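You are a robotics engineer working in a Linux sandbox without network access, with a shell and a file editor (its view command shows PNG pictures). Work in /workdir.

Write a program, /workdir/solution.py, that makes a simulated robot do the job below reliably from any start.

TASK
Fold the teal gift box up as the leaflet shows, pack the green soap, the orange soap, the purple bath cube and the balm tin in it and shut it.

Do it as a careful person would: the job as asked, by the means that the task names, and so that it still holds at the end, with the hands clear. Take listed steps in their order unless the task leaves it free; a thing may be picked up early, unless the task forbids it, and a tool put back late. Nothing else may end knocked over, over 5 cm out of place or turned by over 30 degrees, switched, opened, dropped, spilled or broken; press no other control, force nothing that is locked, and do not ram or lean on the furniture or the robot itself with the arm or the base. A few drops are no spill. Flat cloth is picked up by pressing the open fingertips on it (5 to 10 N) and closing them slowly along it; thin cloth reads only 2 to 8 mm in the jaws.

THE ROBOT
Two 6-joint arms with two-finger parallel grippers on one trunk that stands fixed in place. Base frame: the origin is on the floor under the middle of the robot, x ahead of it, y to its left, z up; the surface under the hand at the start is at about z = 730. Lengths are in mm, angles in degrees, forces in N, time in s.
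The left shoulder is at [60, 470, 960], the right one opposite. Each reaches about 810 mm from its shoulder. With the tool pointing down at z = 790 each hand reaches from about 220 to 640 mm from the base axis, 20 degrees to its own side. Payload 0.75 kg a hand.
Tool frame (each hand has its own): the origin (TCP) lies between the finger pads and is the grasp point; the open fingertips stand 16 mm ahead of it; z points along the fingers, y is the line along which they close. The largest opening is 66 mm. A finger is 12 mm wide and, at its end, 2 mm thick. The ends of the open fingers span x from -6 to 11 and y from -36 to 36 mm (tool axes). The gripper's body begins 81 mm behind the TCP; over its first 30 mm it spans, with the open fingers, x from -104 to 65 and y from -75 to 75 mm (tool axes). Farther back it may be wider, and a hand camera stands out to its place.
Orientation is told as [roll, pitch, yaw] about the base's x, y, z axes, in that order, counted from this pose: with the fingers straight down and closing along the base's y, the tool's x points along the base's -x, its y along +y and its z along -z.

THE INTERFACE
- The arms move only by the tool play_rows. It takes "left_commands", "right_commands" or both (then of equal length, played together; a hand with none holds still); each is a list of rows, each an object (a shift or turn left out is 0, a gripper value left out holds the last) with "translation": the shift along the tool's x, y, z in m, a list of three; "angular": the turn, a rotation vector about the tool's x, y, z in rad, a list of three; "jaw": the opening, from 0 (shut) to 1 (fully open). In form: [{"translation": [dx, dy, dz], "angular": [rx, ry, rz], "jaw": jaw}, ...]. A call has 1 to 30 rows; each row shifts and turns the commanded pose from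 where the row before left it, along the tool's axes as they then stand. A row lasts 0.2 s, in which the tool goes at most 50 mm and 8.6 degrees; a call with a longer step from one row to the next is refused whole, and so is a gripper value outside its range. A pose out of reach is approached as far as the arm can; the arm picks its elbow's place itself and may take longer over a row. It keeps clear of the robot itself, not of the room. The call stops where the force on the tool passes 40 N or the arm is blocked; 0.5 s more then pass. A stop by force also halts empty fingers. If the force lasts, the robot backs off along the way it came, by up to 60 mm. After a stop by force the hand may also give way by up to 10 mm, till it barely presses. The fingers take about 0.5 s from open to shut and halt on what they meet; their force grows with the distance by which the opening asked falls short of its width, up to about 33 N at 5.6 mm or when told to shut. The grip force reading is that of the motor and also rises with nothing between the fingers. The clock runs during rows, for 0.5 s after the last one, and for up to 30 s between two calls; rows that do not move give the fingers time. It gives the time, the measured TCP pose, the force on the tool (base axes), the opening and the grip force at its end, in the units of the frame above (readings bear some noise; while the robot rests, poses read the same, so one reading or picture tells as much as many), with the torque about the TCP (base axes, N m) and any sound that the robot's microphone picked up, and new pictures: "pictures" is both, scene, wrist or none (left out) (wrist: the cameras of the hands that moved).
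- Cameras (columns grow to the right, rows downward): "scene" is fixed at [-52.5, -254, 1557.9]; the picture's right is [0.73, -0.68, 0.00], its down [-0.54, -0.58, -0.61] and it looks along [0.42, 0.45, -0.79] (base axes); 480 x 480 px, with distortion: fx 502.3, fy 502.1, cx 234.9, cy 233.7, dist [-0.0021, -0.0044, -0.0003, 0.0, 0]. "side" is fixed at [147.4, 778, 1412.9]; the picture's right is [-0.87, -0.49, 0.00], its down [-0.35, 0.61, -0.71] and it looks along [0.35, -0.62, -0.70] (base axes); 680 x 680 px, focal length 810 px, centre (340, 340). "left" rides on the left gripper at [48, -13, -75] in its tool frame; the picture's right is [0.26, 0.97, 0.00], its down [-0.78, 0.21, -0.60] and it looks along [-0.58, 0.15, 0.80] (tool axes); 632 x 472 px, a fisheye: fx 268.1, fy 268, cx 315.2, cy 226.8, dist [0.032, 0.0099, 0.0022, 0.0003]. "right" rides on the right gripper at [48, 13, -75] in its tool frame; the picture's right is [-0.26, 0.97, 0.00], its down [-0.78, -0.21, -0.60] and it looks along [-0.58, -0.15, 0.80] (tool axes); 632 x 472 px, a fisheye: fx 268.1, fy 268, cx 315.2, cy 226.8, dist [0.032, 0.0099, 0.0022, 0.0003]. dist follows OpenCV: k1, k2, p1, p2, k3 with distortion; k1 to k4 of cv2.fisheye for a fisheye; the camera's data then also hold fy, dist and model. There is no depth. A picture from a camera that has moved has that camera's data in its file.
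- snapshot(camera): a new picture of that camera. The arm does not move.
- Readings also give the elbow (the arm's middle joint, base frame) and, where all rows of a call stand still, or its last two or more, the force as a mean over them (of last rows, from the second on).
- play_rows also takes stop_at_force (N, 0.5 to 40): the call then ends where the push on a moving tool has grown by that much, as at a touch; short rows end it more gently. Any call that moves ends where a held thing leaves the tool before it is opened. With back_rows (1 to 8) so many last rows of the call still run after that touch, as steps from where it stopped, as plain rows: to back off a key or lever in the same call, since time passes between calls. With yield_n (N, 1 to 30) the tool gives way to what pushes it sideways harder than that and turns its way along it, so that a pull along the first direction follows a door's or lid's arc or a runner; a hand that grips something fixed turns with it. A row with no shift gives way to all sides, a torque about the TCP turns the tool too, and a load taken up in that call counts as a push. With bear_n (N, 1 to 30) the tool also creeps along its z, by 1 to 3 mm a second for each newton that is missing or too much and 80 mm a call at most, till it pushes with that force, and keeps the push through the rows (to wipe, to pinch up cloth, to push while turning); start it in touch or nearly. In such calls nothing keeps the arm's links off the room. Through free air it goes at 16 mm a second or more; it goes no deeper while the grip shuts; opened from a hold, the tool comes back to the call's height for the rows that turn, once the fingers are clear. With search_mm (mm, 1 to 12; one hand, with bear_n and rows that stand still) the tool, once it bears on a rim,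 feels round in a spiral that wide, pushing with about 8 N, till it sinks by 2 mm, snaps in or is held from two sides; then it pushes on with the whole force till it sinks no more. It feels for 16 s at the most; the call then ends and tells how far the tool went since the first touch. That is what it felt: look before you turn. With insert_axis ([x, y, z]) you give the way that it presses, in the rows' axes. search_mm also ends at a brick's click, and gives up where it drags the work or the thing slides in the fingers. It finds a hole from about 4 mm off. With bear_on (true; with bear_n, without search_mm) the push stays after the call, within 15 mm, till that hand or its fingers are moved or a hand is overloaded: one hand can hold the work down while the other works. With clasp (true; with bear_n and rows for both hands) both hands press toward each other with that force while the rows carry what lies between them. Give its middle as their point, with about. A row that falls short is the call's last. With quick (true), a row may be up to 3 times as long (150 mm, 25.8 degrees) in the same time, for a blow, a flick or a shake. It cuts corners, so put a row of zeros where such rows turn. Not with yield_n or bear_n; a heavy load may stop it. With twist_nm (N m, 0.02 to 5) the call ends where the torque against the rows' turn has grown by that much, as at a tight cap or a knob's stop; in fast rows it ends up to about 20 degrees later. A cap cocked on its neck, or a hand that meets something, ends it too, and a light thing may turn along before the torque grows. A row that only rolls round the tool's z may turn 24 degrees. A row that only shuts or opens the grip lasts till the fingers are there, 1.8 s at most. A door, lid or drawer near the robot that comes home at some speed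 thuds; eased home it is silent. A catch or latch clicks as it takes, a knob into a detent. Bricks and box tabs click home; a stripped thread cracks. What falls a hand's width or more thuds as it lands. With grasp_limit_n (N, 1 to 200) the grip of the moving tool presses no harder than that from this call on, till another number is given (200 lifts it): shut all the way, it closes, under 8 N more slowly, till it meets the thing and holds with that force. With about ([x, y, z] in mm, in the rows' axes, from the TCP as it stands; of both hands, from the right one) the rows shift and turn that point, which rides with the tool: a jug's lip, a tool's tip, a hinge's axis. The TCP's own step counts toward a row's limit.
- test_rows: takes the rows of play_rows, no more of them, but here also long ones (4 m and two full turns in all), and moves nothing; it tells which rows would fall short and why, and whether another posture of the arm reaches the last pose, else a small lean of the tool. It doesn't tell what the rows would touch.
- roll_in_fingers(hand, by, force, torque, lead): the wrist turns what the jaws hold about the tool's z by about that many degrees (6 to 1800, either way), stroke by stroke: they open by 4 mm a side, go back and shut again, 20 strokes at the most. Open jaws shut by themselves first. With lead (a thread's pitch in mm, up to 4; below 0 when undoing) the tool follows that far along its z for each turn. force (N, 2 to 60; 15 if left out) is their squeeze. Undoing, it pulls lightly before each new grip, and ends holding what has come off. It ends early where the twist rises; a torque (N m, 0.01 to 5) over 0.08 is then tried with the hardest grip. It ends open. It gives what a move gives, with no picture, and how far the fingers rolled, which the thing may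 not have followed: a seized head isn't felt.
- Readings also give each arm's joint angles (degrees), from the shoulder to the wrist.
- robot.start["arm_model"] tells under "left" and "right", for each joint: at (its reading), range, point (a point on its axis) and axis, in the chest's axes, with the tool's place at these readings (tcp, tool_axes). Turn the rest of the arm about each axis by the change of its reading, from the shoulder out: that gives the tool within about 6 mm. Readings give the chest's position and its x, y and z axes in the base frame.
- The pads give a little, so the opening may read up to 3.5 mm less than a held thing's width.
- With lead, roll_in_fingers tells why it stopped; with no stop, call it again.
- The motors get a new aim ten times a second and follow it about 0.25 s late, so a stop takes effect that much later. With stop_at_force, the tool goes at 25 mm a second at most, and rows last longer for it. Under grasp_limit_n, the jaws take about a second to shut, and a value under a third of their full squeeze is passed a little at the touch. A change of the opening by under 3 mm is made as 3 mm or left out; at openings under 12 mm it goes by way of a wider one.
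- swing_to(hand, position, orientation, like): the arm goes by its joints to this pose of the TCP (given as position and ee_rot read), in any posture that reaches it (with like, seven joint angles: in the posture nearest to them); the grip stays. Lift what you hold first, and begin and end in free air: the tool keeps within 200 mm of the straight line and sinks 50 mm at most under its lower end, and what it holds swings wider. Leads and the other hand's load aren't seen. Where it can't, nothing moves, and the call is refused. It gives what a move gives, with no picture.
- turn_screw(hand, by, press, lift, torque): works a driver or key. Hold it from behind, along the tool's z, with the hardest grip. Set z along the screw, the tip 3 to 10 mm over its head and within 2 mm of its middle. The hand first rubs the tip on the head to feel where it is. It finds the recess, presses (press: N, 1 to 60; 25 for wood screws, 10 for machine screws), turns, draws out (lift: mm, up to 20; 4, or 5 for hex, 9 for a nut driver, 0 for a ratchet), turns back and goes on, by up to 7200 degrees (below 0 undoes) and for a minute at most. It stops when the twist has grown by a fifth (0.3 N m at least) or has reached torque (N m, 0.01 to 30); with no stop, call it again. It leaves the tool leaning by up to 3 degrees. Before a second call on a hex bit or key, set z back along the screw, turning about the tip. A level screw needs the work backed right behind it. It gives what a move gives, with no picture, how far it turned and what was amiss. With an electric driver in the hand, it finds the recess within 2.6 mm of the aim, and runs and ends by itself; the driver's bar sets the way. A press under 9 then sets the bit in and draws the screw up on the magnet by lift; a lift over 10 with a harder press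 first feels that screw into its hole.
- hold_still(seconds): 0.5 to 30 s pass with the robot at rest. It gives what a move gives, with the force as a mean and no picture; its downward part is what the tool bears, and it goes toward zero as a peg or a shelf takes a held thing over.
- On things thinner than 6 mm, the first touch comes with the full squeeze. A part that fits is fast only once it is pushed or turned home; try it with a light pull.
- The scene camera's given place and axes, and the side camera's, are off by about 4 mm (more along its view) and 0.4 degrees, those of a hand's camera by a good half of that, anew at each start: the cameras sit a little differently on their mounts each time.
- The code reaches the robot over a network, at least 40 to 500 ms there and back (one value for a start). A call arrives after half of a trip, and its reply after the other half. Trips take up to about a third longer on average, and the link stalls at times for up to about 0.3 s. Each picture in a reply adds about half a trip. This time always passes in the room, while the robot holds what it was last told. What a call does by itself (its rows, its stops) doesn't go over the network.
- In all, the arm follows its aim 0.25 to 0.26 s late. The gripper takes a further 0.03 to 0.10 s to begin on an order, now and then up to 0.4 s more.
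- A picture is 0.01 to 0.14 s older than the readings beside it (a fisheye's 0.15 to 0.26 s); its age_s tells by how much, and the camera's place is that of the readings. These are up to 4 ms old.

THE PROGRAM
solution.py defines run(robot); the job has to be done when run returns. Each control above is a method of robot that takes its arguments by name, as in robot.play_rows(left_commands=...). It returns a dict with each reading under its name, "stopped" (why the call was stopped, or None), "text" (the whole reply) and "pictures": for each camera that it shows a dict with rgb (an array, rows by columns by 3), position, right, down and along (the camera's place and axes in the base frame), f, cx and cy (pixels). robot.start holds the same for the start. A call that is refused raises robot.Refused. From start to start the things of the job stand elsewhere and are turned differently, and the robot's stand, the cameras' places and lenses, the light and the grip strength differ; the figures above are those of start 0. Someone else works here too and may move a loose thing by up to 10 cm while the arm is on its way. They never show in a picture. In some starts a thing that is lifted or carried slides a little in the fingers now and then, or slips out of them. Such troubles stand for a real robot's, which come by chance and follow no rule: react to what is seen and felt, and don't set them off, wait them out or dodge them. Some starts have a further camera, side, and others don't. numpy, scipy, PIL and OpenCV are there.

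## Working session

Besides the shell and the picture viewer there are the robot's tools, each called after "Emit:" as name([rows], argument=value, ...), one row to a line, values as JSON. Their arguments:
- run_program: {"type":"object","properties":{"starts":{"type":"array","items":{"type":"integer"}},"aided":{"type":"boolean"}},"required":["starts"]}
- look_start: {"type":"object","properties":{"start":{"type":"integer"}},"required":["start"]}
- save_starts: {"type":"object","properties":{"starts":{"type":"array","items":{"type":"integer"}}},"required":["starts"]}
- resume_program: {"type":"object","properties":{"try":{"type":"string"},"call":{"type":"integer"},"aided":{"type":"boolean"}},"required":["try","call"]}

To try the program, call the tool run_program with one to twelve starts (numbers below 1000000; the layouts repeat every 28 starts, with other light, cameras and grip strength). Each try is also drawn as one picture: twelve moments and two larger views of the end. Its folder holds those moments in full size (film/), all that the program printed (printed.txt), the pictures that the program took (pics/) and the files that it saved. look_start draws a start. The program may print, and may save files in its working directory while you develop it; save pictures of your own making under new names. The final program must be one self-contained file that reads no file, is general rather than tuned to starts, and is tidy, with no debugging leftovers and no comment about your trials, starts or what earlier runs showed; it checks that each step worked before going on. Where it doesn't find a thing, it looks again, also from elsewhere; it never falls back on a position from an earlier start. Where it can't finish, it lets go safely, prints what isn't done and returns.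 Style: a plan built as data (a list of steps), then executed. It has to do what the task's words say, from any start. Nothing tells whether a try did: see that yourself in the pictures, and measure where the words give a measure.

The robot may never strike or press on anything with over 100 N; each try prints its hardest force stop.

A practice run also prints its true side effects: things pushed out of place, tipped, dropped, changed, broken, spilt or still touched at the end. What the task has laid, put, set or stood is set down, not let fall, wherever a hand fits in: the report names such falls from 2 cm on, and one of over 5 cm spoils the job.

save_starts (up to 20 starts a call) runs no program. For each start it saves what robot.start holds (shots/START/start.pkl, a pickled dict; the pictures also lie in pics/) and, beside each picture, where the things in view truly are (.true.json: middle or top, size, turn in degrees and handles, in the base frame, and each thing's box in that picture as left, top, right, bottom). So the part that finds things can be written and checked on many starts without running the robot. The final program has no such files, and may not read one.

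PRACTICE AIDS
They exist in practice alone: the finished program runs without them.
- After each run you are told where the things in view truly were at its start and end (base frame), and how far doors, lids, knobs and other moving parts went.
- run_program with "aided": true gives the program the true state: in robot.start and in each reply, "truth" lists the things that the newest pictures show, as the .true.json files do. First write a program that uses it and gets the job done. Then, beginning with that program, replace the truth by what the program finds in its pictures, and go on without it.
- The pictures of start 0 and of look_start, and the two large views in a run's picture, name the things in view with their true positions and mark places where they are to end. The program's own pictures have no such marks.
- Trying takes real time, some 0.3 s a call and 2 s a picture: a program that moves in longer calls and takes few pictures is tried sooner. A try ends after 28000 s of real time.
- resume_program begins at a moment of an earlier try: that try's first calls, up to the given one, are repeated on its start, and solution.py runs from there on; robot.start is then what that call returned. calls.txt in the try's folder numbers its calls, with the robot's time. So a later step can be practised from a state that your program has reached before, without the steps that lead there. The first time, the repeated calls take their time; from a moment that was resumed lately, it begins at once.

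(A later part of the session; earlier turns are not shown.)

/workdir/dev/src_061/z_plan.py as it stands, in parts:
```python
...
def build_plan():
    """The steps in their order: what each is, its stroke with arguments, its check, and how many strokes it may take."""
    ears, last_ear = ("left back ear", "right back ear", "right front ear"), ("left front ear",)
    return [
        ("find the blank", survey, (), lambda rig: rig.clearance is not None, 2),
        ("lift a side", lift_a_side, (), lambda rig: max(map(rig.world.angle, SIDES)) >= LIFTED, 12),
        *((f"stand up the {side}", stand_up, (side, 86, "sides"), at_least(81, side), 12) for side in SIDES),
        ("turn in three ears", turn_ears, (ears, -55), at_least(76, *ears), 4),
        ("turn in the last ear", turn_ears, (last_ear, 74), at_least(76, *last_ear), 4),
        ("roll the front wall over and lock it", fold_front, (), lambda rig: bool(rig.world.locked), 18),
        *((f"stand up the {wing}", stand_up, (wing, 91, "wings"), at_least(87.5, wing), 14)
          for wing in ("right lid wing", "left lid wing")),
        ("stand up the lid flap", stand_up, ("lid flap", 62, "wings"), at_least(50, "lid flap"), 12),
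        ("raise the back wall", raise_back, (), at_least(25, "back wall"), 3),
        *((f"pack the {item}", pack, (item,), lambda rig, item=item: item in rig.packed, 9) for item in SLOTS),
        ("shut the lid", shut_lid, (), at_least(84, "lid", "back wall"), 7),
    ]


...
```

```bash
cd /workdir; for s in 22 23 26 27 28 29 30 32; do echo "== $s"; grep -h "FAILED\|LOST\|MISS\|!!" runs/061_start$s/trace.txt | cut -c1-210 | grep -v "click" | head -12; grep -h "film shut_lid" runs/061_start$s/trace.txt | sed 's/.*through:[0-9]*//' | tr '\n' '|' | cut -c1-420; echo; grep "##" runs/061_start$s/trace.txt | sed 's/.*## //; s/ |.*//' | uniq -c | awk '{$1=$1};1' | tr '\n' ';' | sed 's/stand up the //g; s/pack the //g' | cut -c1-400; echo; done
```

```text
== 22
114 t205 L stand_up>bend>pinch:1164 11 [-110    1   31][  0   0 -90] e[-19   1  -2] F[0 0 0] w4.8 !! stopped in row 6 (left hand): the held thing left the tool; the commanded pose is now the measured one {}
169 t322    look l turn_ears>turn_ear>approach:1107 0.70  rs=80/84 ls=84 rbe=92/88 lbe=87 @346 214 -0 moved[-5.9 -2.3  0.2] err[-6.2  0.6  0.6] MISS
300 t588 R fold_front>roll_over:1606 6 [-24 -52  41][39 -1 -1] e[1 0 3] F[ 4  7 -1] w33.3 !! stopped in row 6 (right hand): the held thing left the tool; the commanded pose is now the measured one {}
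304 t595 R fold_front>roll_over:1606 6 [-24 -55  36][ 22 -19  -4] e[1 1 8] F[-3 -8  1] w10.5 !! stopped in row 6 (right hand): the held thing left the tool; the commanded pose is now the measured one {}
487 t932 L stand_up>lever:1362 21 [ -2 234  17][46  0  1] e[-2  1 -4] F[-3  1  3] w41.1 !! stopped in row 21 (left hand): the held thing left the tool; the commanded pose is now the measured one {}
509 t970    look l carry>pinch>approach:1107 0.55 LOST rbe=87 lbe=87 flap=64 rlw=91 llw=98 @439 170 -2 moved[0. 0. 0.] err[-0.6  4.3 -0. ]
513 t976    look l carry>pinch>approach:1111 0.54 LOST rbe=87 lbe=87 flap=63 rlw=91 llw=97 @440 166 -2 moved[0. 0. 0.] err[ 0.3 -0.1  0.2]
672 t1298    look l carry>pinch>approach:1107 0.32 LOST rbe=87 lbe=87 bw=40 flap=63 rlw=90 llw=94 @344 108 -1 moved[0. 0. 0.] err[ 0.6 -1.2  0.3]
 wt=92 bw=84 lid=62 flap=105 llw=93 ([340.0, 183.0, 731.0], 0.0, 0)| wt=92 lid=80 flap=109 ([341.0, 183.0, 731.0], 0.0, 0)|  ([340.0, 184.0, 731.0], 0.0, 0)| lid=93 ([340.0, 184.0, 731.0], 0.0, 0)|714 t1382    film shut_lid>wait:861 lid=94 flap=86 ([340.0, 184.0, 731.0], 0.0, 0)|

1 find the blank;3 lift a side;3 right side;1 left side;1 turn in three ears;1 turn in the last ear;5 roll the front wall over and lock it;4 right lid wing;4 left lid wing;2 lid flap;1 raise the back wall;2 balm tin;1 purple bath cube;2 orange soap;1 green soap;1 shut the lid;1 end rbe=87 lbe=87/90 bw=86/88 lid=94 flap=88/86~3 rlw=89 llw=94/91 @345 185 1;

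== 23
31 t58 L lift_a_side>lever:1366 3 [-105    1   21][46  0 90] e[ 5  1 -6] F[-12   4   1] w46.6 !! stopped in row 2 (left hand): the held thing left the tool; the commanded pose is now the measured one {}
367 t730 L stand_up>lever:1362 21 [ 91 187  17][ 46   9 -80] e[-5  0 -5] F[-1 -1  2] w42.8 !! stopped in row 21 (left hand): the held thing left the tool; the commanded pose is now the measured one {}
458 t906 L stand_up>lever:1366 3 [ -2 232  16][45  0  1] e[ -2 -10 -11] F[ 1 -1  1] w39.5 !! stopped in row 1 (left hand): the held thing left the tool; the commanded pose is now the measured one {}
 wt=95 iw=86 lid=60 flap=101 llw=93 ([333.0, 193.0, 731.0], 1.0, 0)| wt=95 iw=86 lid=80 flap=110 ([333.0, 193.0, 731.0], 1.0, 0)| wt=93 iw=86 flap=93 ([333.0, 195.0, 731.0], 1.0, 0)| wt=93 iw=86 lid=93 ([333.0, 195.0, 731.0], 1.0, 0)|683 t1347    film shut_lid>wait:861 wt=93 iw=86 lid=94 flap=86 ([333.0, 195.0, 731.0], 1.0, 0)|

1 find the blank;3 lift a side;2 right side;1 left side;1 turn in three ears;1 turn in the last ear;6 roll the front wall over and lock it;3 right lid wing;3 left lid wing;2 lid flap;1 raise the back wall;2 balm tin;1 purple bath cube;2 orange soap;1 green soap;1 shut the lid;1 end rbe=86 lbe=87/90 bw=87 lid=94 flap=88/86~3 rlw=91 llw=93 @343 189 0;

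== 26
76 t143 L make_room>carry>pinch:1164 14 [110  -2  30][  0   0 -90] e[19 -2 -3] F[-2  1  0] w6.2 !! stopped in row 9 (left hand): the held thing left the tool; the commanded pose is now the measured one {}
393 t783    look l fold_front>press_tabs>approach:1107 0.50 LOST rs=89 ls=89 rfe=89 lfe=89 rbe=87 lbe=87 fw=90 wt=55 iw=125 bw=0/-2 @337 150 -2 moved[0. 0. 0.] err[-1.2  2.  -1.6] TILT5
 wt=96 iw=84 lid=59 flap=109 ([341.0, 178.0, 731.0], 0.0, 0)| wt=96 iw=84 lid=77 flap=114 ([341.0, 178.0, 731.0], 0.0, 0)| wt=95 iw=84 flap=93 ([341.0, 179.0, 731.0], 0.0, 0)| wt=95 iw=84 lid=93 ([341.0, 179.0, 731.0], 0.0, 0)|807 t1589    film shut_lid>wait:861 wt=95 iw=84 lid=94 ([341.0, 179.0, 731.0], 0.0, 0)|

1 find the blank;4 lift a side;1 right side;3 left side;1 turn in three ears;1 turn in the last ear;9 roll the front wall over and lock it;4 right lid wing;3 left lid wing;5 lid flap;1 raise the back wall;2 balm tin;1 purple bath cube;2 orange soap;1 green soap;1 shut the lid;1 end rbe=87 lbe=87/90 bw=86/88 lid=96/94 flap=88/86~3 rlw=90 llw=92/90 @344 186 0;

== 27
172 t378    look l turn_ears>turn_ear>approach:1107 0.80  rs=82 ls=86 rbe=76/86 lbe=89 @335 213 0 moved[-5.7  3.9  0.8] err[0.7 1.3 0.2] MISS
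184 t410    look l turn_ears:1493 0.89  rs=83 ls=86 rfe=84~34 rbe=77/86 lbe=89 @330 214 2 moved[-4.3  0.4  1.9] err[ 4.4 -1.3 -0.9] MISS
186 t414    look l turn_ears>inspect:1089 0.90  rs=83 ls=86 rfe=86 rbe=77/86 lbe=89 @330 214 2 moved[-0.2  0.2  0. ] err[ 4.2 -1.1 -0.9] MISS
188 t422    look l carry>pinch>approach:1107 0.95  rs=83 ls=86 rfe=87 rbe=77/86 lbe=89 @331 213 2 moved[ 1.1 -0.5  0.1] err[ 5.4 -1.6 -0.8] MISS
197 t436    look l turn_ears>make_room>inspect:1089 0.93  rs=87 ls=86 rfe=86 rbe=78/86 lbe=89 @341 211 0 moved[-2.8  0.5 -0.3] err[ 4.  -1.7 -0.9] MISS
200 t445    look r turn_ears>hold>approach:1107 0.85  rs=87 ls=86 rfe=86 rbe=78/86 lbe=89 @341 211 0 moved[ 0.1 -0.7  0.1] err[ 4.  -2.5 -0.8] MISS
206 t456    look l turn_ears>turn_ear>approach:1107 0.94  rs=87 ls=86 rfe=86 rbe=78/86 lbe=89 @343 209 0 moved[ 2.1 -1.4  0.2] err[ 5.2 -4.9 -0.6] MISS
365 t798 R fold_front>roll_over:1606 6 [-24 -52  39][38 -1 -1] e[1 0 1] F[-1 -3  0] w34.7 !! stopped in row 6 (right hand): the held thing left the tool; the commanded pose is now the measured one {}
761 t1622    look l shut_lid>inspect:1089 0.62  rbe=82/90 lbe=87/90 bw=86 lid=96/94~4 flap=88/86~3 rlw=91 llw=90 @337 182 0 moved[-5.1  1.1 -0.2] err[-0.5 -2.6 -0.7] MISS
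763 t1628    look l shut_lid>inspect:1089 0.76  rbe=82/90 lbe=87/90 bw=85/88 lid=83/94 flap=88/86~3 rlw=91 llw=90 @341 183 0 moved[ 4.6  0.1 -0.2] err[ 4.1 -2.5 -0.9] MISS
774 t1652    look l shut_lid>inspect:1089 0.64  rbe=82/90 lbe=87/90 bw=88 lid=94~5 flap=88/86~3 rlw=91 llw=90 @337 182 1 moved[-4.5  0.7  0.1] err[-0.  -2.7 -0.5] MISS
776 t1660    look l shut_lid>inspect:1089 0.73  rbe=82/90 lbe=87/90 bw=87 lid=95~4 flap=88/86~3 rlw=91 llw=90 @338 182 1 moved[ 1.  -0.6  0. ] err[ 1.  -3.3 -0.5] MISS
 wt=92 lid=61 flap=105 ([337.0, 183.0, 731.0], 1.0, 0)| wt=92 lid=80 flap=110 ([337.0, 183.0, 731.0], 1.0, 0)|  ([337.0, 185.0, 731.0], 1.0, 0)| lid=93 ([337.0, 185.0, 731.0], 1.0, 0)|754 t1604    film shut_lid>wait:861 lid=94 flap=86 ([337.0, 185.0, 731.0], 1.0, 0)|768 t1641    film shut_lid>wait:861 lid=94 flap=86 ([337.0, 185.0, 731.0], 1.0, 0)|

1 find the blank;3 lift a side;3 right side;1 left side;1 turn in three ears;1 turn in the last ear;8 roll the front wall over and lock it;4 right lid wing;3 left lid wing;3 lid flap;1 raise the back wall;2 balm tin;1 purple bath cube;2 orange soap;1 green soap;2 shut the lid;1 end rbe=82/90 lbe=87/90 bw=87 lid=95~4 flap=88/86~3 rlw=91 llw=90 @338 182 1;

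== 28
33 t59 L lift_a_side>lever:1362 18 [-111    0   15][30  0 91] e[-8  0 -8] F[2 2 3] w50.5 !! stopped in row 16 (left hand): the force on the tool passed its limit at 40 N (the readings are from after the {}
333 t667 FAILED Failed('the right hand is held off its place') ['fold_front:1680', 'roll_over:1607', 'check_place:855']
428 t852 L stand_up>lever:1366 3 [ 88 187  21][ 46   9 -81] e[-11   0  -6] F[ 2 -3  0] w38.9 !! stopped in row 2 (left hand): the held thing left the tool; the commanded pose is now the measured one {}
566 t1120 L stand_up>lever:1366 3 [ -1 233  20][47  0  0] e[-1 -5 -7] F[-1  2  0] w39.4 !! stopped in row 2 (left hand): the held thing left the tool; the commanded pose is now the measured one {}
710 t1398    look l pack:2005 0.58 LOST rbe=87 lbe=87 bw=36 flap=61 rlw=91 llw=91 @339 100 -0 moved[0. 0. 0.] err[ 2.7 -2.8 -1. ]
 wt=96 iw=84 lid=62 flap=109 ([336.0, 186.0, 731.0], 1.0, 0)| wt=96 iw=84 lid=79 flap=111 ([336.0, 186.0, 731.0], 1.0, 0)| wt=95 iw=84 ([335.0, 188.0, 731.0], 2.0, 0)| wt=95 iw=84 lid=93 ([335.0, 189.0, 731.0], 2.0, 0)|769 t1517    film shut_lid>wait:861 wt=95 iw=84 lid=94 flap=86 ([335.0, 189.0, 731.0], 2.0, 0)|

1 find the blank;3 lift a side;4 right side;1 left side;1 turn in three ears;1 turn in the last ear;7 roll the front wall over and lock it;4 right lid wing;5 left lid wing;3 lid flap;1 raise the back wall;2 balm tin;1 purple bath cube;1 orange soap;1 green soap;1 shut the lid;1 end rbe=86 lbe=87/90 bw=85/88 lid=95 flap=88/86~3 rlw=90 llw=91/89 @343 185 1;

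== 29
76 t163 L stand_up>bend>pinch:1164 11 [110  -2  29][  0   0 -90] e[19 -2 -4] F[-3  1  0] w7.8 !! stopped in row 5 (left hand): the held thing left the tool; the commanded pose is now the measured one {}
96 t208 L stand_up>lever:1366 3 [-103    2   20][-46   0 -90] e[ 7  2 -7] F[ 5 -3 -1] w45.6 !! stopped in row 1 (left hand): the held thing left the tool; the commanded pose is now the measured one {}
163 t370    look l turn_ears>turn_ear>approach:1107 0.73  rs=79/84 ls=86/84 rbe=91/88 lbe=88 @342 234 -2 moved[-5.5 -3.1  0.4] err[1.7 3.3 0.4] MISS
311 t714 R fold_front>roll_over:1606 6 [-24 -53  39][38 -2 -1] e[1 0 1] F[-2 -1  0] w32.5 !! stopped in row 6 (right hand): the held thing left the tool; the commanded pose is now the measured one {}
314 t720 R fold_front>roll_over:1606 6 [-25 -52  37][ 31 -10  -3] e[1 0 6] F[2 5 1] w23.9 !! stopped in row 5 (right hand): the held thing left the tool; the commanded pose is now the measured one {}
326 t743    look l fold_front>press_tabs>approach:1107 0.52 LOST rs=89 ls=89 rfe=89 lfe=89 rbe=87 lbe=88/86 fw=90 wt=55 iw=125 bw=0/-2 @349 150 -1 moved[0. 0. 0.] err[ 4.9 -2.  -1.2] TILT6
407 t920 L stand_up>lever:1362 21 [-95 186  18][-46   0 -90] e[ 1 -1 -4] F[-1  0 -1] w42.6 !! stopped in row 21 (left hand): the held thing left the tool; the commanded pose is now the measured one {}
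453 t1027 L stand_up>lever:1366 3 [ -1 234  20][46  0  0] e[-1 -7 -6] F[ 0 -1  2] w39.2 !! stopped in row 1 (left hand): the held thing left the tool; the commanded pose is now the measured one {}
 lid=60 flap=106 llw=94 ([334.0, 177.0, 731.0], 0.0, 0)| lid=80 flap=111 llw=92 ([334.0, 177.0, 731.0], 0.0, 0)| flap=93 ([334.0, 180.0, 731.0], 0.0, 0)| lid=93 ([334.0, 180.0, 731.0], 0.0, 0)|658 t1516    film shut_lid>wait:861 lid=93 ([335.0, 180.0, 731.0], 0.0, 0)|

1 find the blank;3 lift a side;1 right side;2 left side;1 turn in three ears;1 turn in the last ear;6 roll the front wall over and lock it;3 right lid wing;3 left lid wing;2 lid flap;1 raise the back wall;2 balm tin;1 purple bath cube;1 orange soap;1 green soap;1 shut the lid;1 end rbe=87 lbe=88/90 bw=87 lid=93 flap=88~3 rlw=90 llw=93 @344 186 1;

== 30
57 t120 L stand_up>bend>pinch:1164 10 [111  -1  29][  0   0 -90] e[20 -1 -4] F[-1  1 -1] w6.1 !! stopped in row 5 (left hand): the held thing left the tool; the commanded pose is now the measured one {}
92 t191 L stand_up>lever:1366 3 [-104    0   25][46  0 90] e[ 5  0 -2] F[ 1 -2 -1] w44.8 !! stopped in row 2 (left hand): the held thing left the tool; the commanded pose is now the measured one {}
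131 t273    look r turn_ears>hold>approach:1107 0.52 LOST rs=85 ls=85 @349 211 0 moved[0. 0. 0.] err[-4.4  4.3  1.2]
286 t619 R fold_front>roll_over:1606 6 [-24 -52  36][ 30 -11  -3] e[2 1 5] F[4 9 2] w23.0 !! stopped in row 6 (right hand): the held thing left the tool; the commanded pose is now the measured one {}
289 t625 R fold_front>roll_over:1606 6 [-24 -54  36][ 22 -19  -4] e[1 2 8] F[ 5 15  4] w13.3 !! stopped in row 6 (right hand): the held thing left the tool; the commanded pose is now the measured one {}
336 t712 L stand_up>lever:1366 3 [ 94 188  21][ 46   9 -81] e[-10   1  -6] F[-2  1  0] w41.3 !! stopped in row 2 (left hand): the held thing left the tool; the commanded pose is now the measured one {}
378 t799 L stand_up>lever:1362 21 [-96 187  17][-46   0 -90] e[ 0  1 -4] F[-2  1  3] w41.9 !! stopped in row 21 (left hand): the held thing left the tool; the commanded pose is now the measured one {}
591 t1260 R pack>set_down>travel:900 28 [ -36 -145   72][-2  1  4] e[  -5 -135    2] F[ 0 -1  0] w9.5 !! stopped in row 13 (right hand): the held thing left the tool; the commanded pose is now the measured one 
592 t1264 FAILED Failed('the green soap has slipped out') ['pack:1999', 'set_down:1966']
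 wt=96 iw=84 lid=60 flap=109 llw=92 ([345.0, 179.0, 731.0], 0.0, 0)| wt=96 iw=84 lid=79 flap=113 ([345.0, 179.0, 731.0], 0.0, 0)| wt=95 iw=85 ([345.0, 184.0, 731.0], 0.0, 0)| wt=95 iw=85 lid=93 ([345.0, 183.0, 731.0], 0.0, 0)|659 t1410    film shut_lid>wait:861 wt=95 iw=85 lid=94 ([345.0, 183.0, 731.0], 0.0, 0)|

1 find the blank;2 lift a side;1 right side;3 left side;1 turn in three ears;1 turn in the last ear;5 roll the front wall over and lock it;3 right lid wing;3 left lid wing;2 lid flap;1 raise the back wall;2 balm tin;1 purple bath cube;2 orange soap;2 green soap;1 shut the lid;1 end rbe=86 lbe=87/90 bw=87 lid=93 flap=88/86~3 rlw=91 llw=91 @343 186 1;

== 32
64 t127 L stand_up>lever:1366 3 [101   2  19][ 45   0 -90] e[-9  2 -7] F[0 2 0] w46.7 !! stopped in row 2 (left hand): the held thing left the tool; the commanded pose is now the measured one {}
112 t228    look r turn_ears>acquaint_right:1297 0.88  rs=86 ls=85 @350 216 1 moved[4.3 4.4 0.9] err[4.6 2.1 0.8] MISS
190 t404 L fold_front>lever:1362 21 [  -2 -128   19][-45   0   0] e[-2  2 -5] F[0 1 2] w47.8 !! stopped in row 21 (left hand): the held thing left the tool; the commanded pose is now the measured one {}
280 t583 R fold_front>roll_over:1606 6 [-24 -53  35][ 23 -19  -4] e[1 3 8] F[ 0 -3  2] w14.2 !! stopped in row 6 (right hand): the held thing left the tool; the commanded pose is now the measured one {}
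492 t1007 L stand_up>lever:1366 3 [ -2 235  21][46  0  0] e[-2 -7 -7] F[1 0 0] w38.6 !! stopped in row 2 (left hand): the held thing left the tool; the commanded pose is now the measured one {}
513 t1047    look l carry>pinch>approach:1107 0.54 LOST rbe=86 lbe=87 flap=62 rlw=94 llw=96 @416 160 -4 moved[0. 0. 0.] err[6.  1.1 0.2]
 lid=59 flap=109 llw=92 ([335.0, 184.0, 731.0], 0.0, 0)| lid=78 flap=114 ([335.0, 184.0, 731.0], 0.0, 0)| lid=86 flap=94 ([334.0, 187.0, 731.0], 0.0, 0)| lid=93 ([334.0, 187.0, 731.0], 0.0, 0)|693 t1411    film shut_lid>wait:861 lid=93 ([334.0, 187.0, 731.0], 0.0, 0)|

1 find the blank;2 lift a side;2 right side;1 left side;1 turn in three ears;1 turn in the last ear;6 roll the front wall over and lock it;3 right lid wing;4 left lid wing;2 lid flap;1 raise the back wall;2 balm tin;1 purple bath cube;1 orange soap;1 green soap;1 shut the lid;1 end rbe=86 lbe=87/90 bw=87 lid=93 flap=88~3 rlw=90 llw=93/91 @341 187 1;
```

View /workdir/runs/061_start30/film.png

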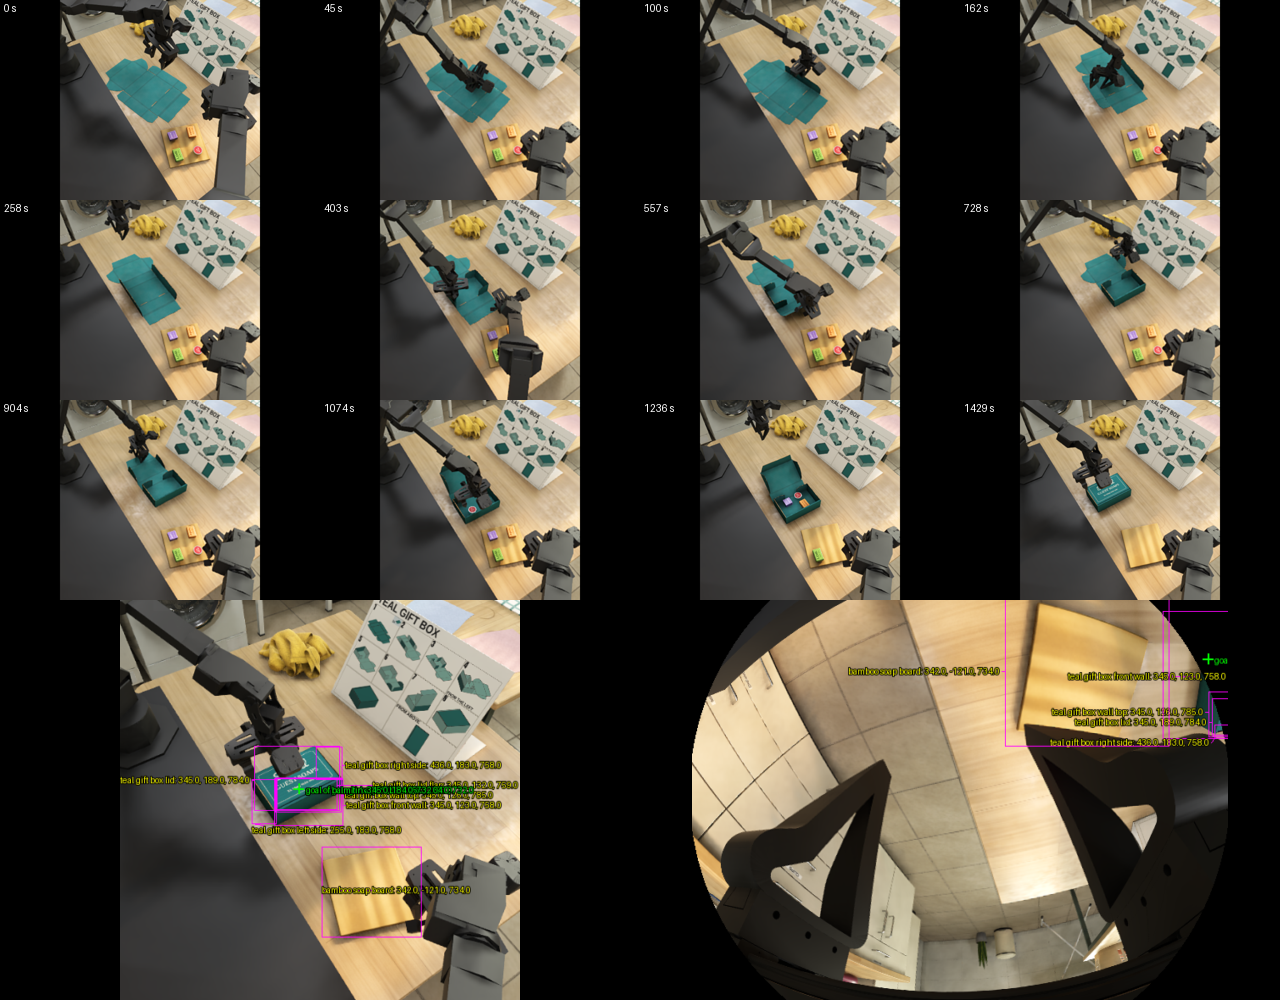

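```bash
cd /workdir; ls *.png notes* 2>/dev/null; ls runs | head -70 | tr '\n' ' '; python3 - <<'EOF'
import cv2
im=cv2.imread('runs/061_start30/pics/000_scene.png'); print(im.shape)
c=im[0:230,240:480]
cv2.imwrite('/tmp/l.png',cv2.resize(c,None,fx=5,fy=5,interpolation=cv2.INTER_CUBIC))
EOF
```

```text
003_start0 004_start0 005_start24 006_start24 007_start24 008_start24 009_start24 010_start24 011_start23 012_start19 013_start19 014_start19 015_start19 016_start19 017_start19 018_start19 019_start19 020_start19 021_start19 022_start19 023_start19 024_start19 025_start19 026_start19 027_start19 028_start19 029_start19 030_start19 031_start19 032_start19 033_start19 034_start19 035_start19 036_start19 037_start19 038_start19 039_start19 040_start19 041_start0 041_start19 042_start0 042_start19 043_start1 043_start13 043_start2 043_start25 043_start3 043_start4 043_start5 043_start6 043_start7 043_start8 044_start13 044_start2 044_start3 044_start5 045_start2 045_start5 046_start103 046_start15 046_start19 046_start21 046_start43 046_start47 046_start49 046_start71 046_start75 046_start99 047_start15 047_start17 (480, 480, 3)
```

View /tmp/l.png

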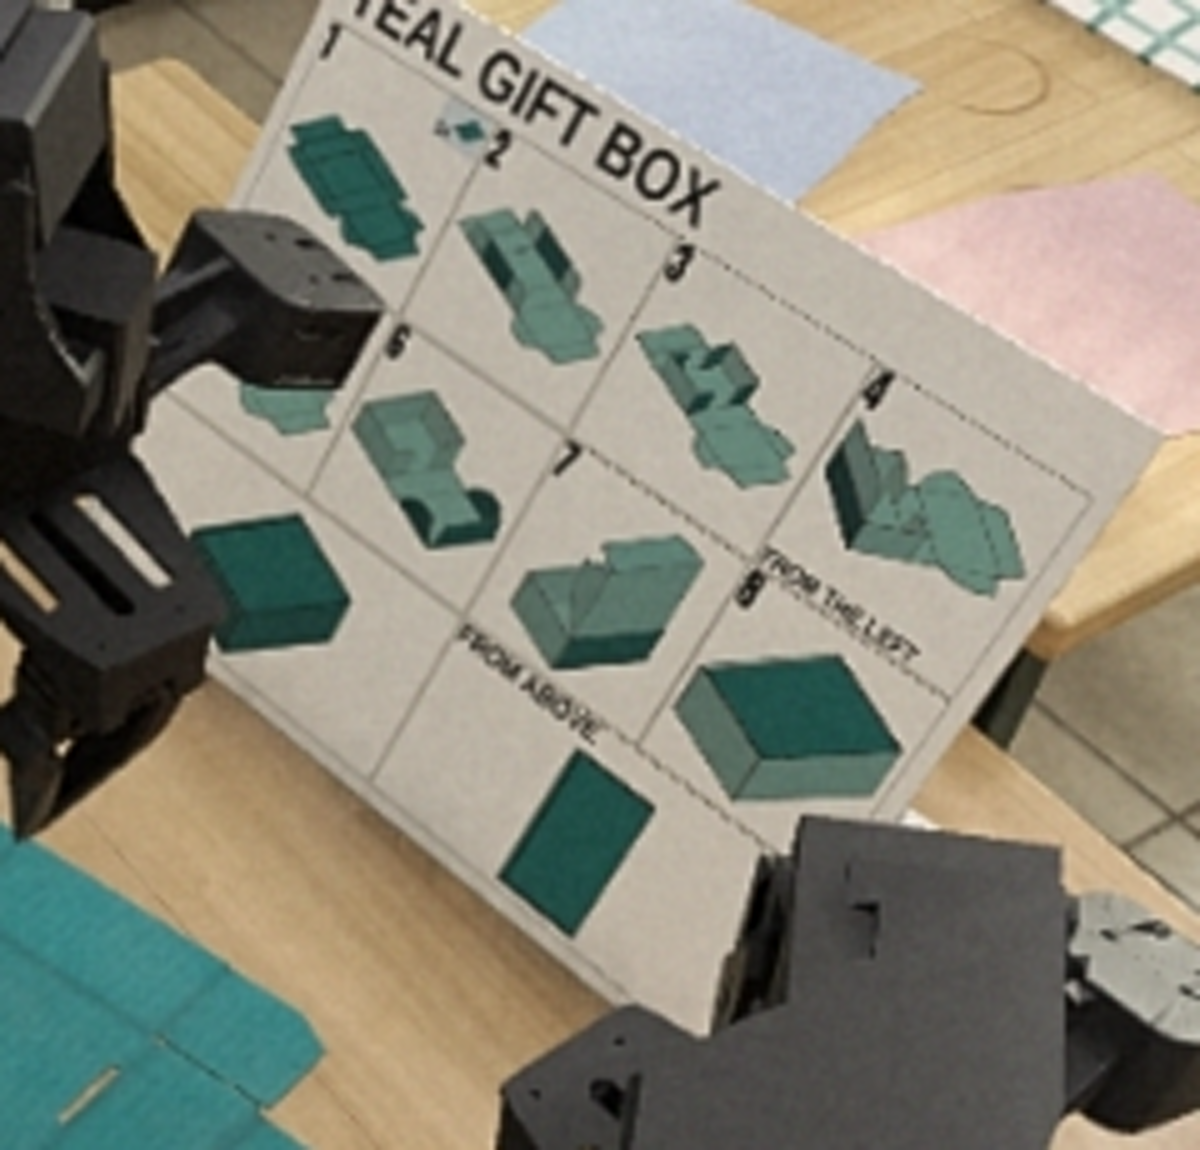

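```bash
cd /workdir; for s in 26 27 28; do echo "== $s"; grep "##\|FAILED" runs/061_start$s/trace.txt | sed -n '2,34p' | sed 's/stand up the //; s/roll the front wall over and lock it/front/' | cut -c1-150; done
```

```text
== 26
10 t21 ## lift a side |  @383 113 -22
22 t42 ## lift a side |  @353 161 -21
37 t72 ## lift a side | rs=11 @349 167 -21
53 t101 ## lift a side | rs=17 @340 170 -20
68 t129 ## right side | rs=27 @330 175 -20
97 t186 ## left side | rs=86 @407 236 -1
111 t213 ## left side | rs=86 ls=14 @413 233 -1
126 t242 ## left side | rs=86 ls=27 @423 233 -0
140 t270 ## turn in three ears | rs=85 ls=85 @427 235 -0
200 t405 ## turn in the last ear | rs=85 ls=85 rfe=89/87~3 rbe=88 lbe=88 @348 216 -1
221 t452 ## front | rs=85 ls=84 rfe=89/87 lfe=86/88 rbe=88 lbe=88 @350 216 -1
237 t479 ## front | rs=85 ls=85 rfe=88/87 lfe=86/88 rbe=88 lbe=88 iw=4 @349 222 -2
253 t510 ## front | rs=85 ls=85 rfe=88/86 lfe=86/88 rbe=88 lbe=88 iw=6 @349 228 -3
267 t538 ## front | rs=85 ls=85 rfe=88/86 lfe=86 rbe=88 lbe=88 iw=6 @350 232 -3
281 t565 ## front | rs=85 ls=85 rfe=88 lfe=86 rbe=88 lbe=87 iw=7 @350 240 -4
297 t596 ## front | rs=85 ls=85 rfe=87 lfe=86 rbe=88 lbe=87 iw=13/16 @350 250 -5
313 t626 ## front | rs=85 ls=85 rfe=87 lfe=86 rbe=88 lbe=87 iw=21/24 @351 261 -5
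347 t691 ## front | rs=88 ls=85 rfe=87 lfe=86 rbe=87 lbe=87 fw=24 wt=3/1 iw=23/25~3 @341 198 -1
363 t728 ## front | rs=87 ls=85 rfe=86 lfe=86 rbe=87 lbe=87 fw=16 wt=3/1 iw=79 @340 200 -1
407 t809 ## right lid wing | rbe=87 lbe=87 @336 151 0
437 t859 ## right lid wing | rbe=87 lbe=87 rlw=15 @423 179 1
452 t884 ## right lid wing | rbe=87 lbe=87 rlw=22 @418 175 5
468 t916 ## right lid wing | rbe=87 lbe=87 rlw=86 @419 175 4
481 t944 ## left lid wing | rbe=87 lbe=87 rlw=93 @417 174 4
496 t969 ## left lid wing | rbe=87 lbe=87 rlw=94 llw=18~3 @418 173 3
513 t1005 ## left lid wing | rbe=87 lbe=87 rlw=94 llw=86 @422 169 5
528 t1041 ## lid flap | rbe=87 lbe=87 rlw=94 llw=91 @425 169 4
542 t1069 ## lid flap | rbe=87 lbe=87 flap=7 rlw=93 llw=91 @424 169 4
559 t1102 ## lid flap | rbe=87 lbe=87 flap=14 rlw=93 llw=92 @423 164 4
575 t1135 ## lid flap | rbe=87 lbe=87 flap=14 rlw=93 llw=92 @424 153 4
591 t1167 ## lid flap | rbe=87 lbe=87 flap=21 rlw=93 llw=92 @424 141 4
605 t1193 ## raise the back wall | rbe=87 lbe=87 flap=62 rlw=93 llw=92 @425 139 4
647 t1273 ## pack the balm tin | rbe=87 lbe=87 bw=42 flap=62 rlw=92 llw=92 @343 111 0
== 27
10 t24 ## lift a side |  @487 66 -26
20 t43 ## lift a side |  @431 122 -24
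35 t69 ## lift a side | ls=13 @430 123 -24
52 t104 ## right side | ls=24 @437 121 -23
80 t171 ## right side | rs=13 ls=45 @426 239 1
95 t204 ## right side | rs=23 ls=45 @412 241 1
110 t238 ## left side | rs=85 ls=45 @408 245 -0
124 t271 ## turn in three ears | rs=86 ls=85 @410 246 -0
186 t414 ## turn in the last ear | rs=83 ls=86 rfe=86 rbe=77/86 lbe=89 @330 214 2
218 t487 ## front | rs=87 ls=85 rfe=86 lfe=90/88 rbe=79/86 lbe=89 @340 210 1
234 t522 ## front | rs=87 ls=85 rfe=86 lfe=89 rbe=79/86 lbe=89 iw=4 @339 218 0
252 t557 ## front | rs=87 ls=85 rfe=86 lfe=89 rbe=79/86 lbe=89 iw=6 @338 226 -1
268 t589 ## front | rs=87 ls=85 rfe=85 lfe=89 rbe=79/86 lbe=89 iw=6 @337 237 -1
286 t622 ## front | rs=87 ls=85 rfe=85 lfe=89 rbe=80/86 lbe=86/88 iw=18 @335 249 -3
302 t656 ## front | rs=87 ls=85 rfe=85 lfe=89 rbe=80/85 lbe=87 iw=23 @336 262 -3
337 t731 ## front | rs=87/86 ls=85 rfe=85 lfe=86 rbe=81/85 lbe=87 fw=25 wt=3/1 iw=24 @340 202 -1
349 t762 ## front | rs=87/86 ls=85 rfe=85 lfe=87 rbe=81/85 lbe=87 fw=16 wt=3 iw=80 @337 207 -1
391 t847 ## right lid wing | rbe=81/85 lbe=87 @337 153 -0
420 t901 ## right lid wing | rbe=81/85 lbe=87 rlw=13 @414 175 1
436 t930 ## right lid wing | rbe=81/85 lbe=87 rlw=20 @409 171 4
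451 t963 ## right lid wing | rbe=81/85 lbe=87 rlw=87 @404 174 3
464 t992 ## left lid wing | rbe=81/85 lbe=87 rlw=94 @403 175 4
478 t1017 ## left lid wing | rbe=81/85 lbe=87 rlw=94 llw=19~3 @404 174 3
494 t1051 ## left lid wing | rbe=81/85 lbe=87 rlw=94 llw=87 @405 171 4
507 t1080 ## lid flap | rbe=81/85 lbe=87 rlw=94 llw=90 @407 170 3
521 t1106 ## lid flap | rbe=81/85 lbe=87 flap=17 rlw=94 llw=90 @408 168 4
537 t1145 ## lid flap | rbe=82/85 lbe=87 flap=32~4 rlw=94 llw=90 @410 154 4
551 t1173 ## raise the back wall | rbe=82/85 lbe=87 flap=59 rlw=94 llw=90 @410 154 3
594 t1261 ## pack the balm tin | rbe=82/86 lbe=87/89 bw=40 flap=59 rlw=92 llw=90 @340 106 -1
616 t1309 ## pack the balm tin | rbe=82/86 lbe=87/89 bw=40 flap=59 rlw=92 llw=90 @337 105 -1
631 t1342 ## pack the purple bath cube | rbe=82/86 lbe=87/89 bw=39 flap=59 rlw=91 llw=90 @337 104 -1
651 t1382 ## pack the orange soap | rbe=82/86 lbe=87/89 bw=39 flap=59 rlw=91 llw=90 @337 103 -1
673 t1428 ## pack the orange soap | rbe=82/86 lbe=87/89 bw=39 flap=59 rlw=91 llw=90 @335 103 -1
== 28
10 t21 ## lift a side |  @332 251 -116
24 t44 ## lift a side | ls=13 @330 251 -116
39 t68 ## lift a side | ls=15 @329 246 -115
53 t92 ## right side | ls=25 @327 242 -115
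82 t148 ## right side | ls=50 @430 237 1
98 t176 ## right side | rs=12 ls=50 @420 237 2
112 t206 ## right side | rs=24 ls=50 @411 238 2
128 t240 ## left side | rs=85 ls=50 @411 241 2
143 t272 ## turn in three ears | rs=85 ls=84 @413 245 2
205 t409 ## turn in the last ear | rs=85 ls=84 rfe=85 rbe=86/88 lbe=87 @346 205 -1
226 t457 ## front | rs=85 ls=85 rfe=87 lfe=87 rbe=86/88 lbe=87 @349 204 -2
242 t488 ## front | rs=85 ls=85 rfe=87 lfe=87 rbe=86 lbe=87 iw=3 @350 219 -3
257 t518 ## front | rs=85 ls=85 rfe=87 lfe=87 rbe=86 lbe=87 iw=16 @350 230 -3
271 t541 ## front | rs=85 ls=85 rfe=87 lfe=87 rbe=86 lbe=87 iw=24 @349 243 -2
303 t603 ## front | rs=86 ls=85 rfe=86 lfe=87 rbe=87 lbe=87 fw=25 wt=3/1 iw=23/26~3 @341 208 -1
315 t630 ## front | rs=86 ls=85 rfe=86 lfe=87 rbe=87 lbe=87 fw=18 wt=3 iw=79 @339 211 -1
333 t667 FAILED Failed('the right hand is held off its place') ['fold_front:1680', 'roll_over:1607', 'check_place:855']
347 t703 ## front | rs=85 ls=86 rfe=86 lfe=87 rbe=87 lbe=87 fw=45 wt=-7/2~9 iw=88/79~8 @340 211 -1
389 t782 ## right lid wing | rbe=86 lbe=87 @338 147 -1
418 t831 ## right lid wing | rbe=86 lbe=87 rlw=15 @420 181 0
436 t869 ## right lid wing | rbe=86 lbe=87 rlw=31 @412 175 2
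452 t902 ## right lid wing | rbe=86 lbe=87 rlw=86 @413 179 2
465 t929 ## left lid wing | rbe=86 lbe=87 rlw=93 @411 180 2
480 t958 ## left lid wing | rbe=86 lbe=87 rlw=94 llw=13 @413 178 1
497 t990 ## left lid wing | rbe=86 lbe=87 rlw=94 llw=16/18 @422 176 -1
515 t1020 ## left lid wing | rbe=86 lbe=87 rlw=94 llw=27/29 @432 175 -1
529 t1052 ## left lid wing | rbe=86 lbe=87 rlw=94 llw=86 @433 175 -1
542 t1081 ## lid flap | rbe=86 lbe=87 rlw=94 llw=92/90 @437 172 -2
556 t1104 ## lid flap | rbe=86 lbe=87 flap=12 rlw=93 llw=92/90 @438 170 -1
571 t1127 ## lid flap | rbe=86 lbe=87 flap=25/28~3 rlw=93 llw=92/90 @438 161 -1
586 t1154 ## raise the back wall | rbe=87 lbe=87 flap=61 rlw=93 llw=92/90 @440 159 -2
628 t1233 ## pack the balm tin | rbe=87 lbe=87 bw=36 flap=61 rlw=91 llw=91 @339 103 0
651 t1274 ## pack the balm tin | rbe=87 lbe=87 bw=36 flap=61 rlw=91 llw=91 @338 101 -0
```

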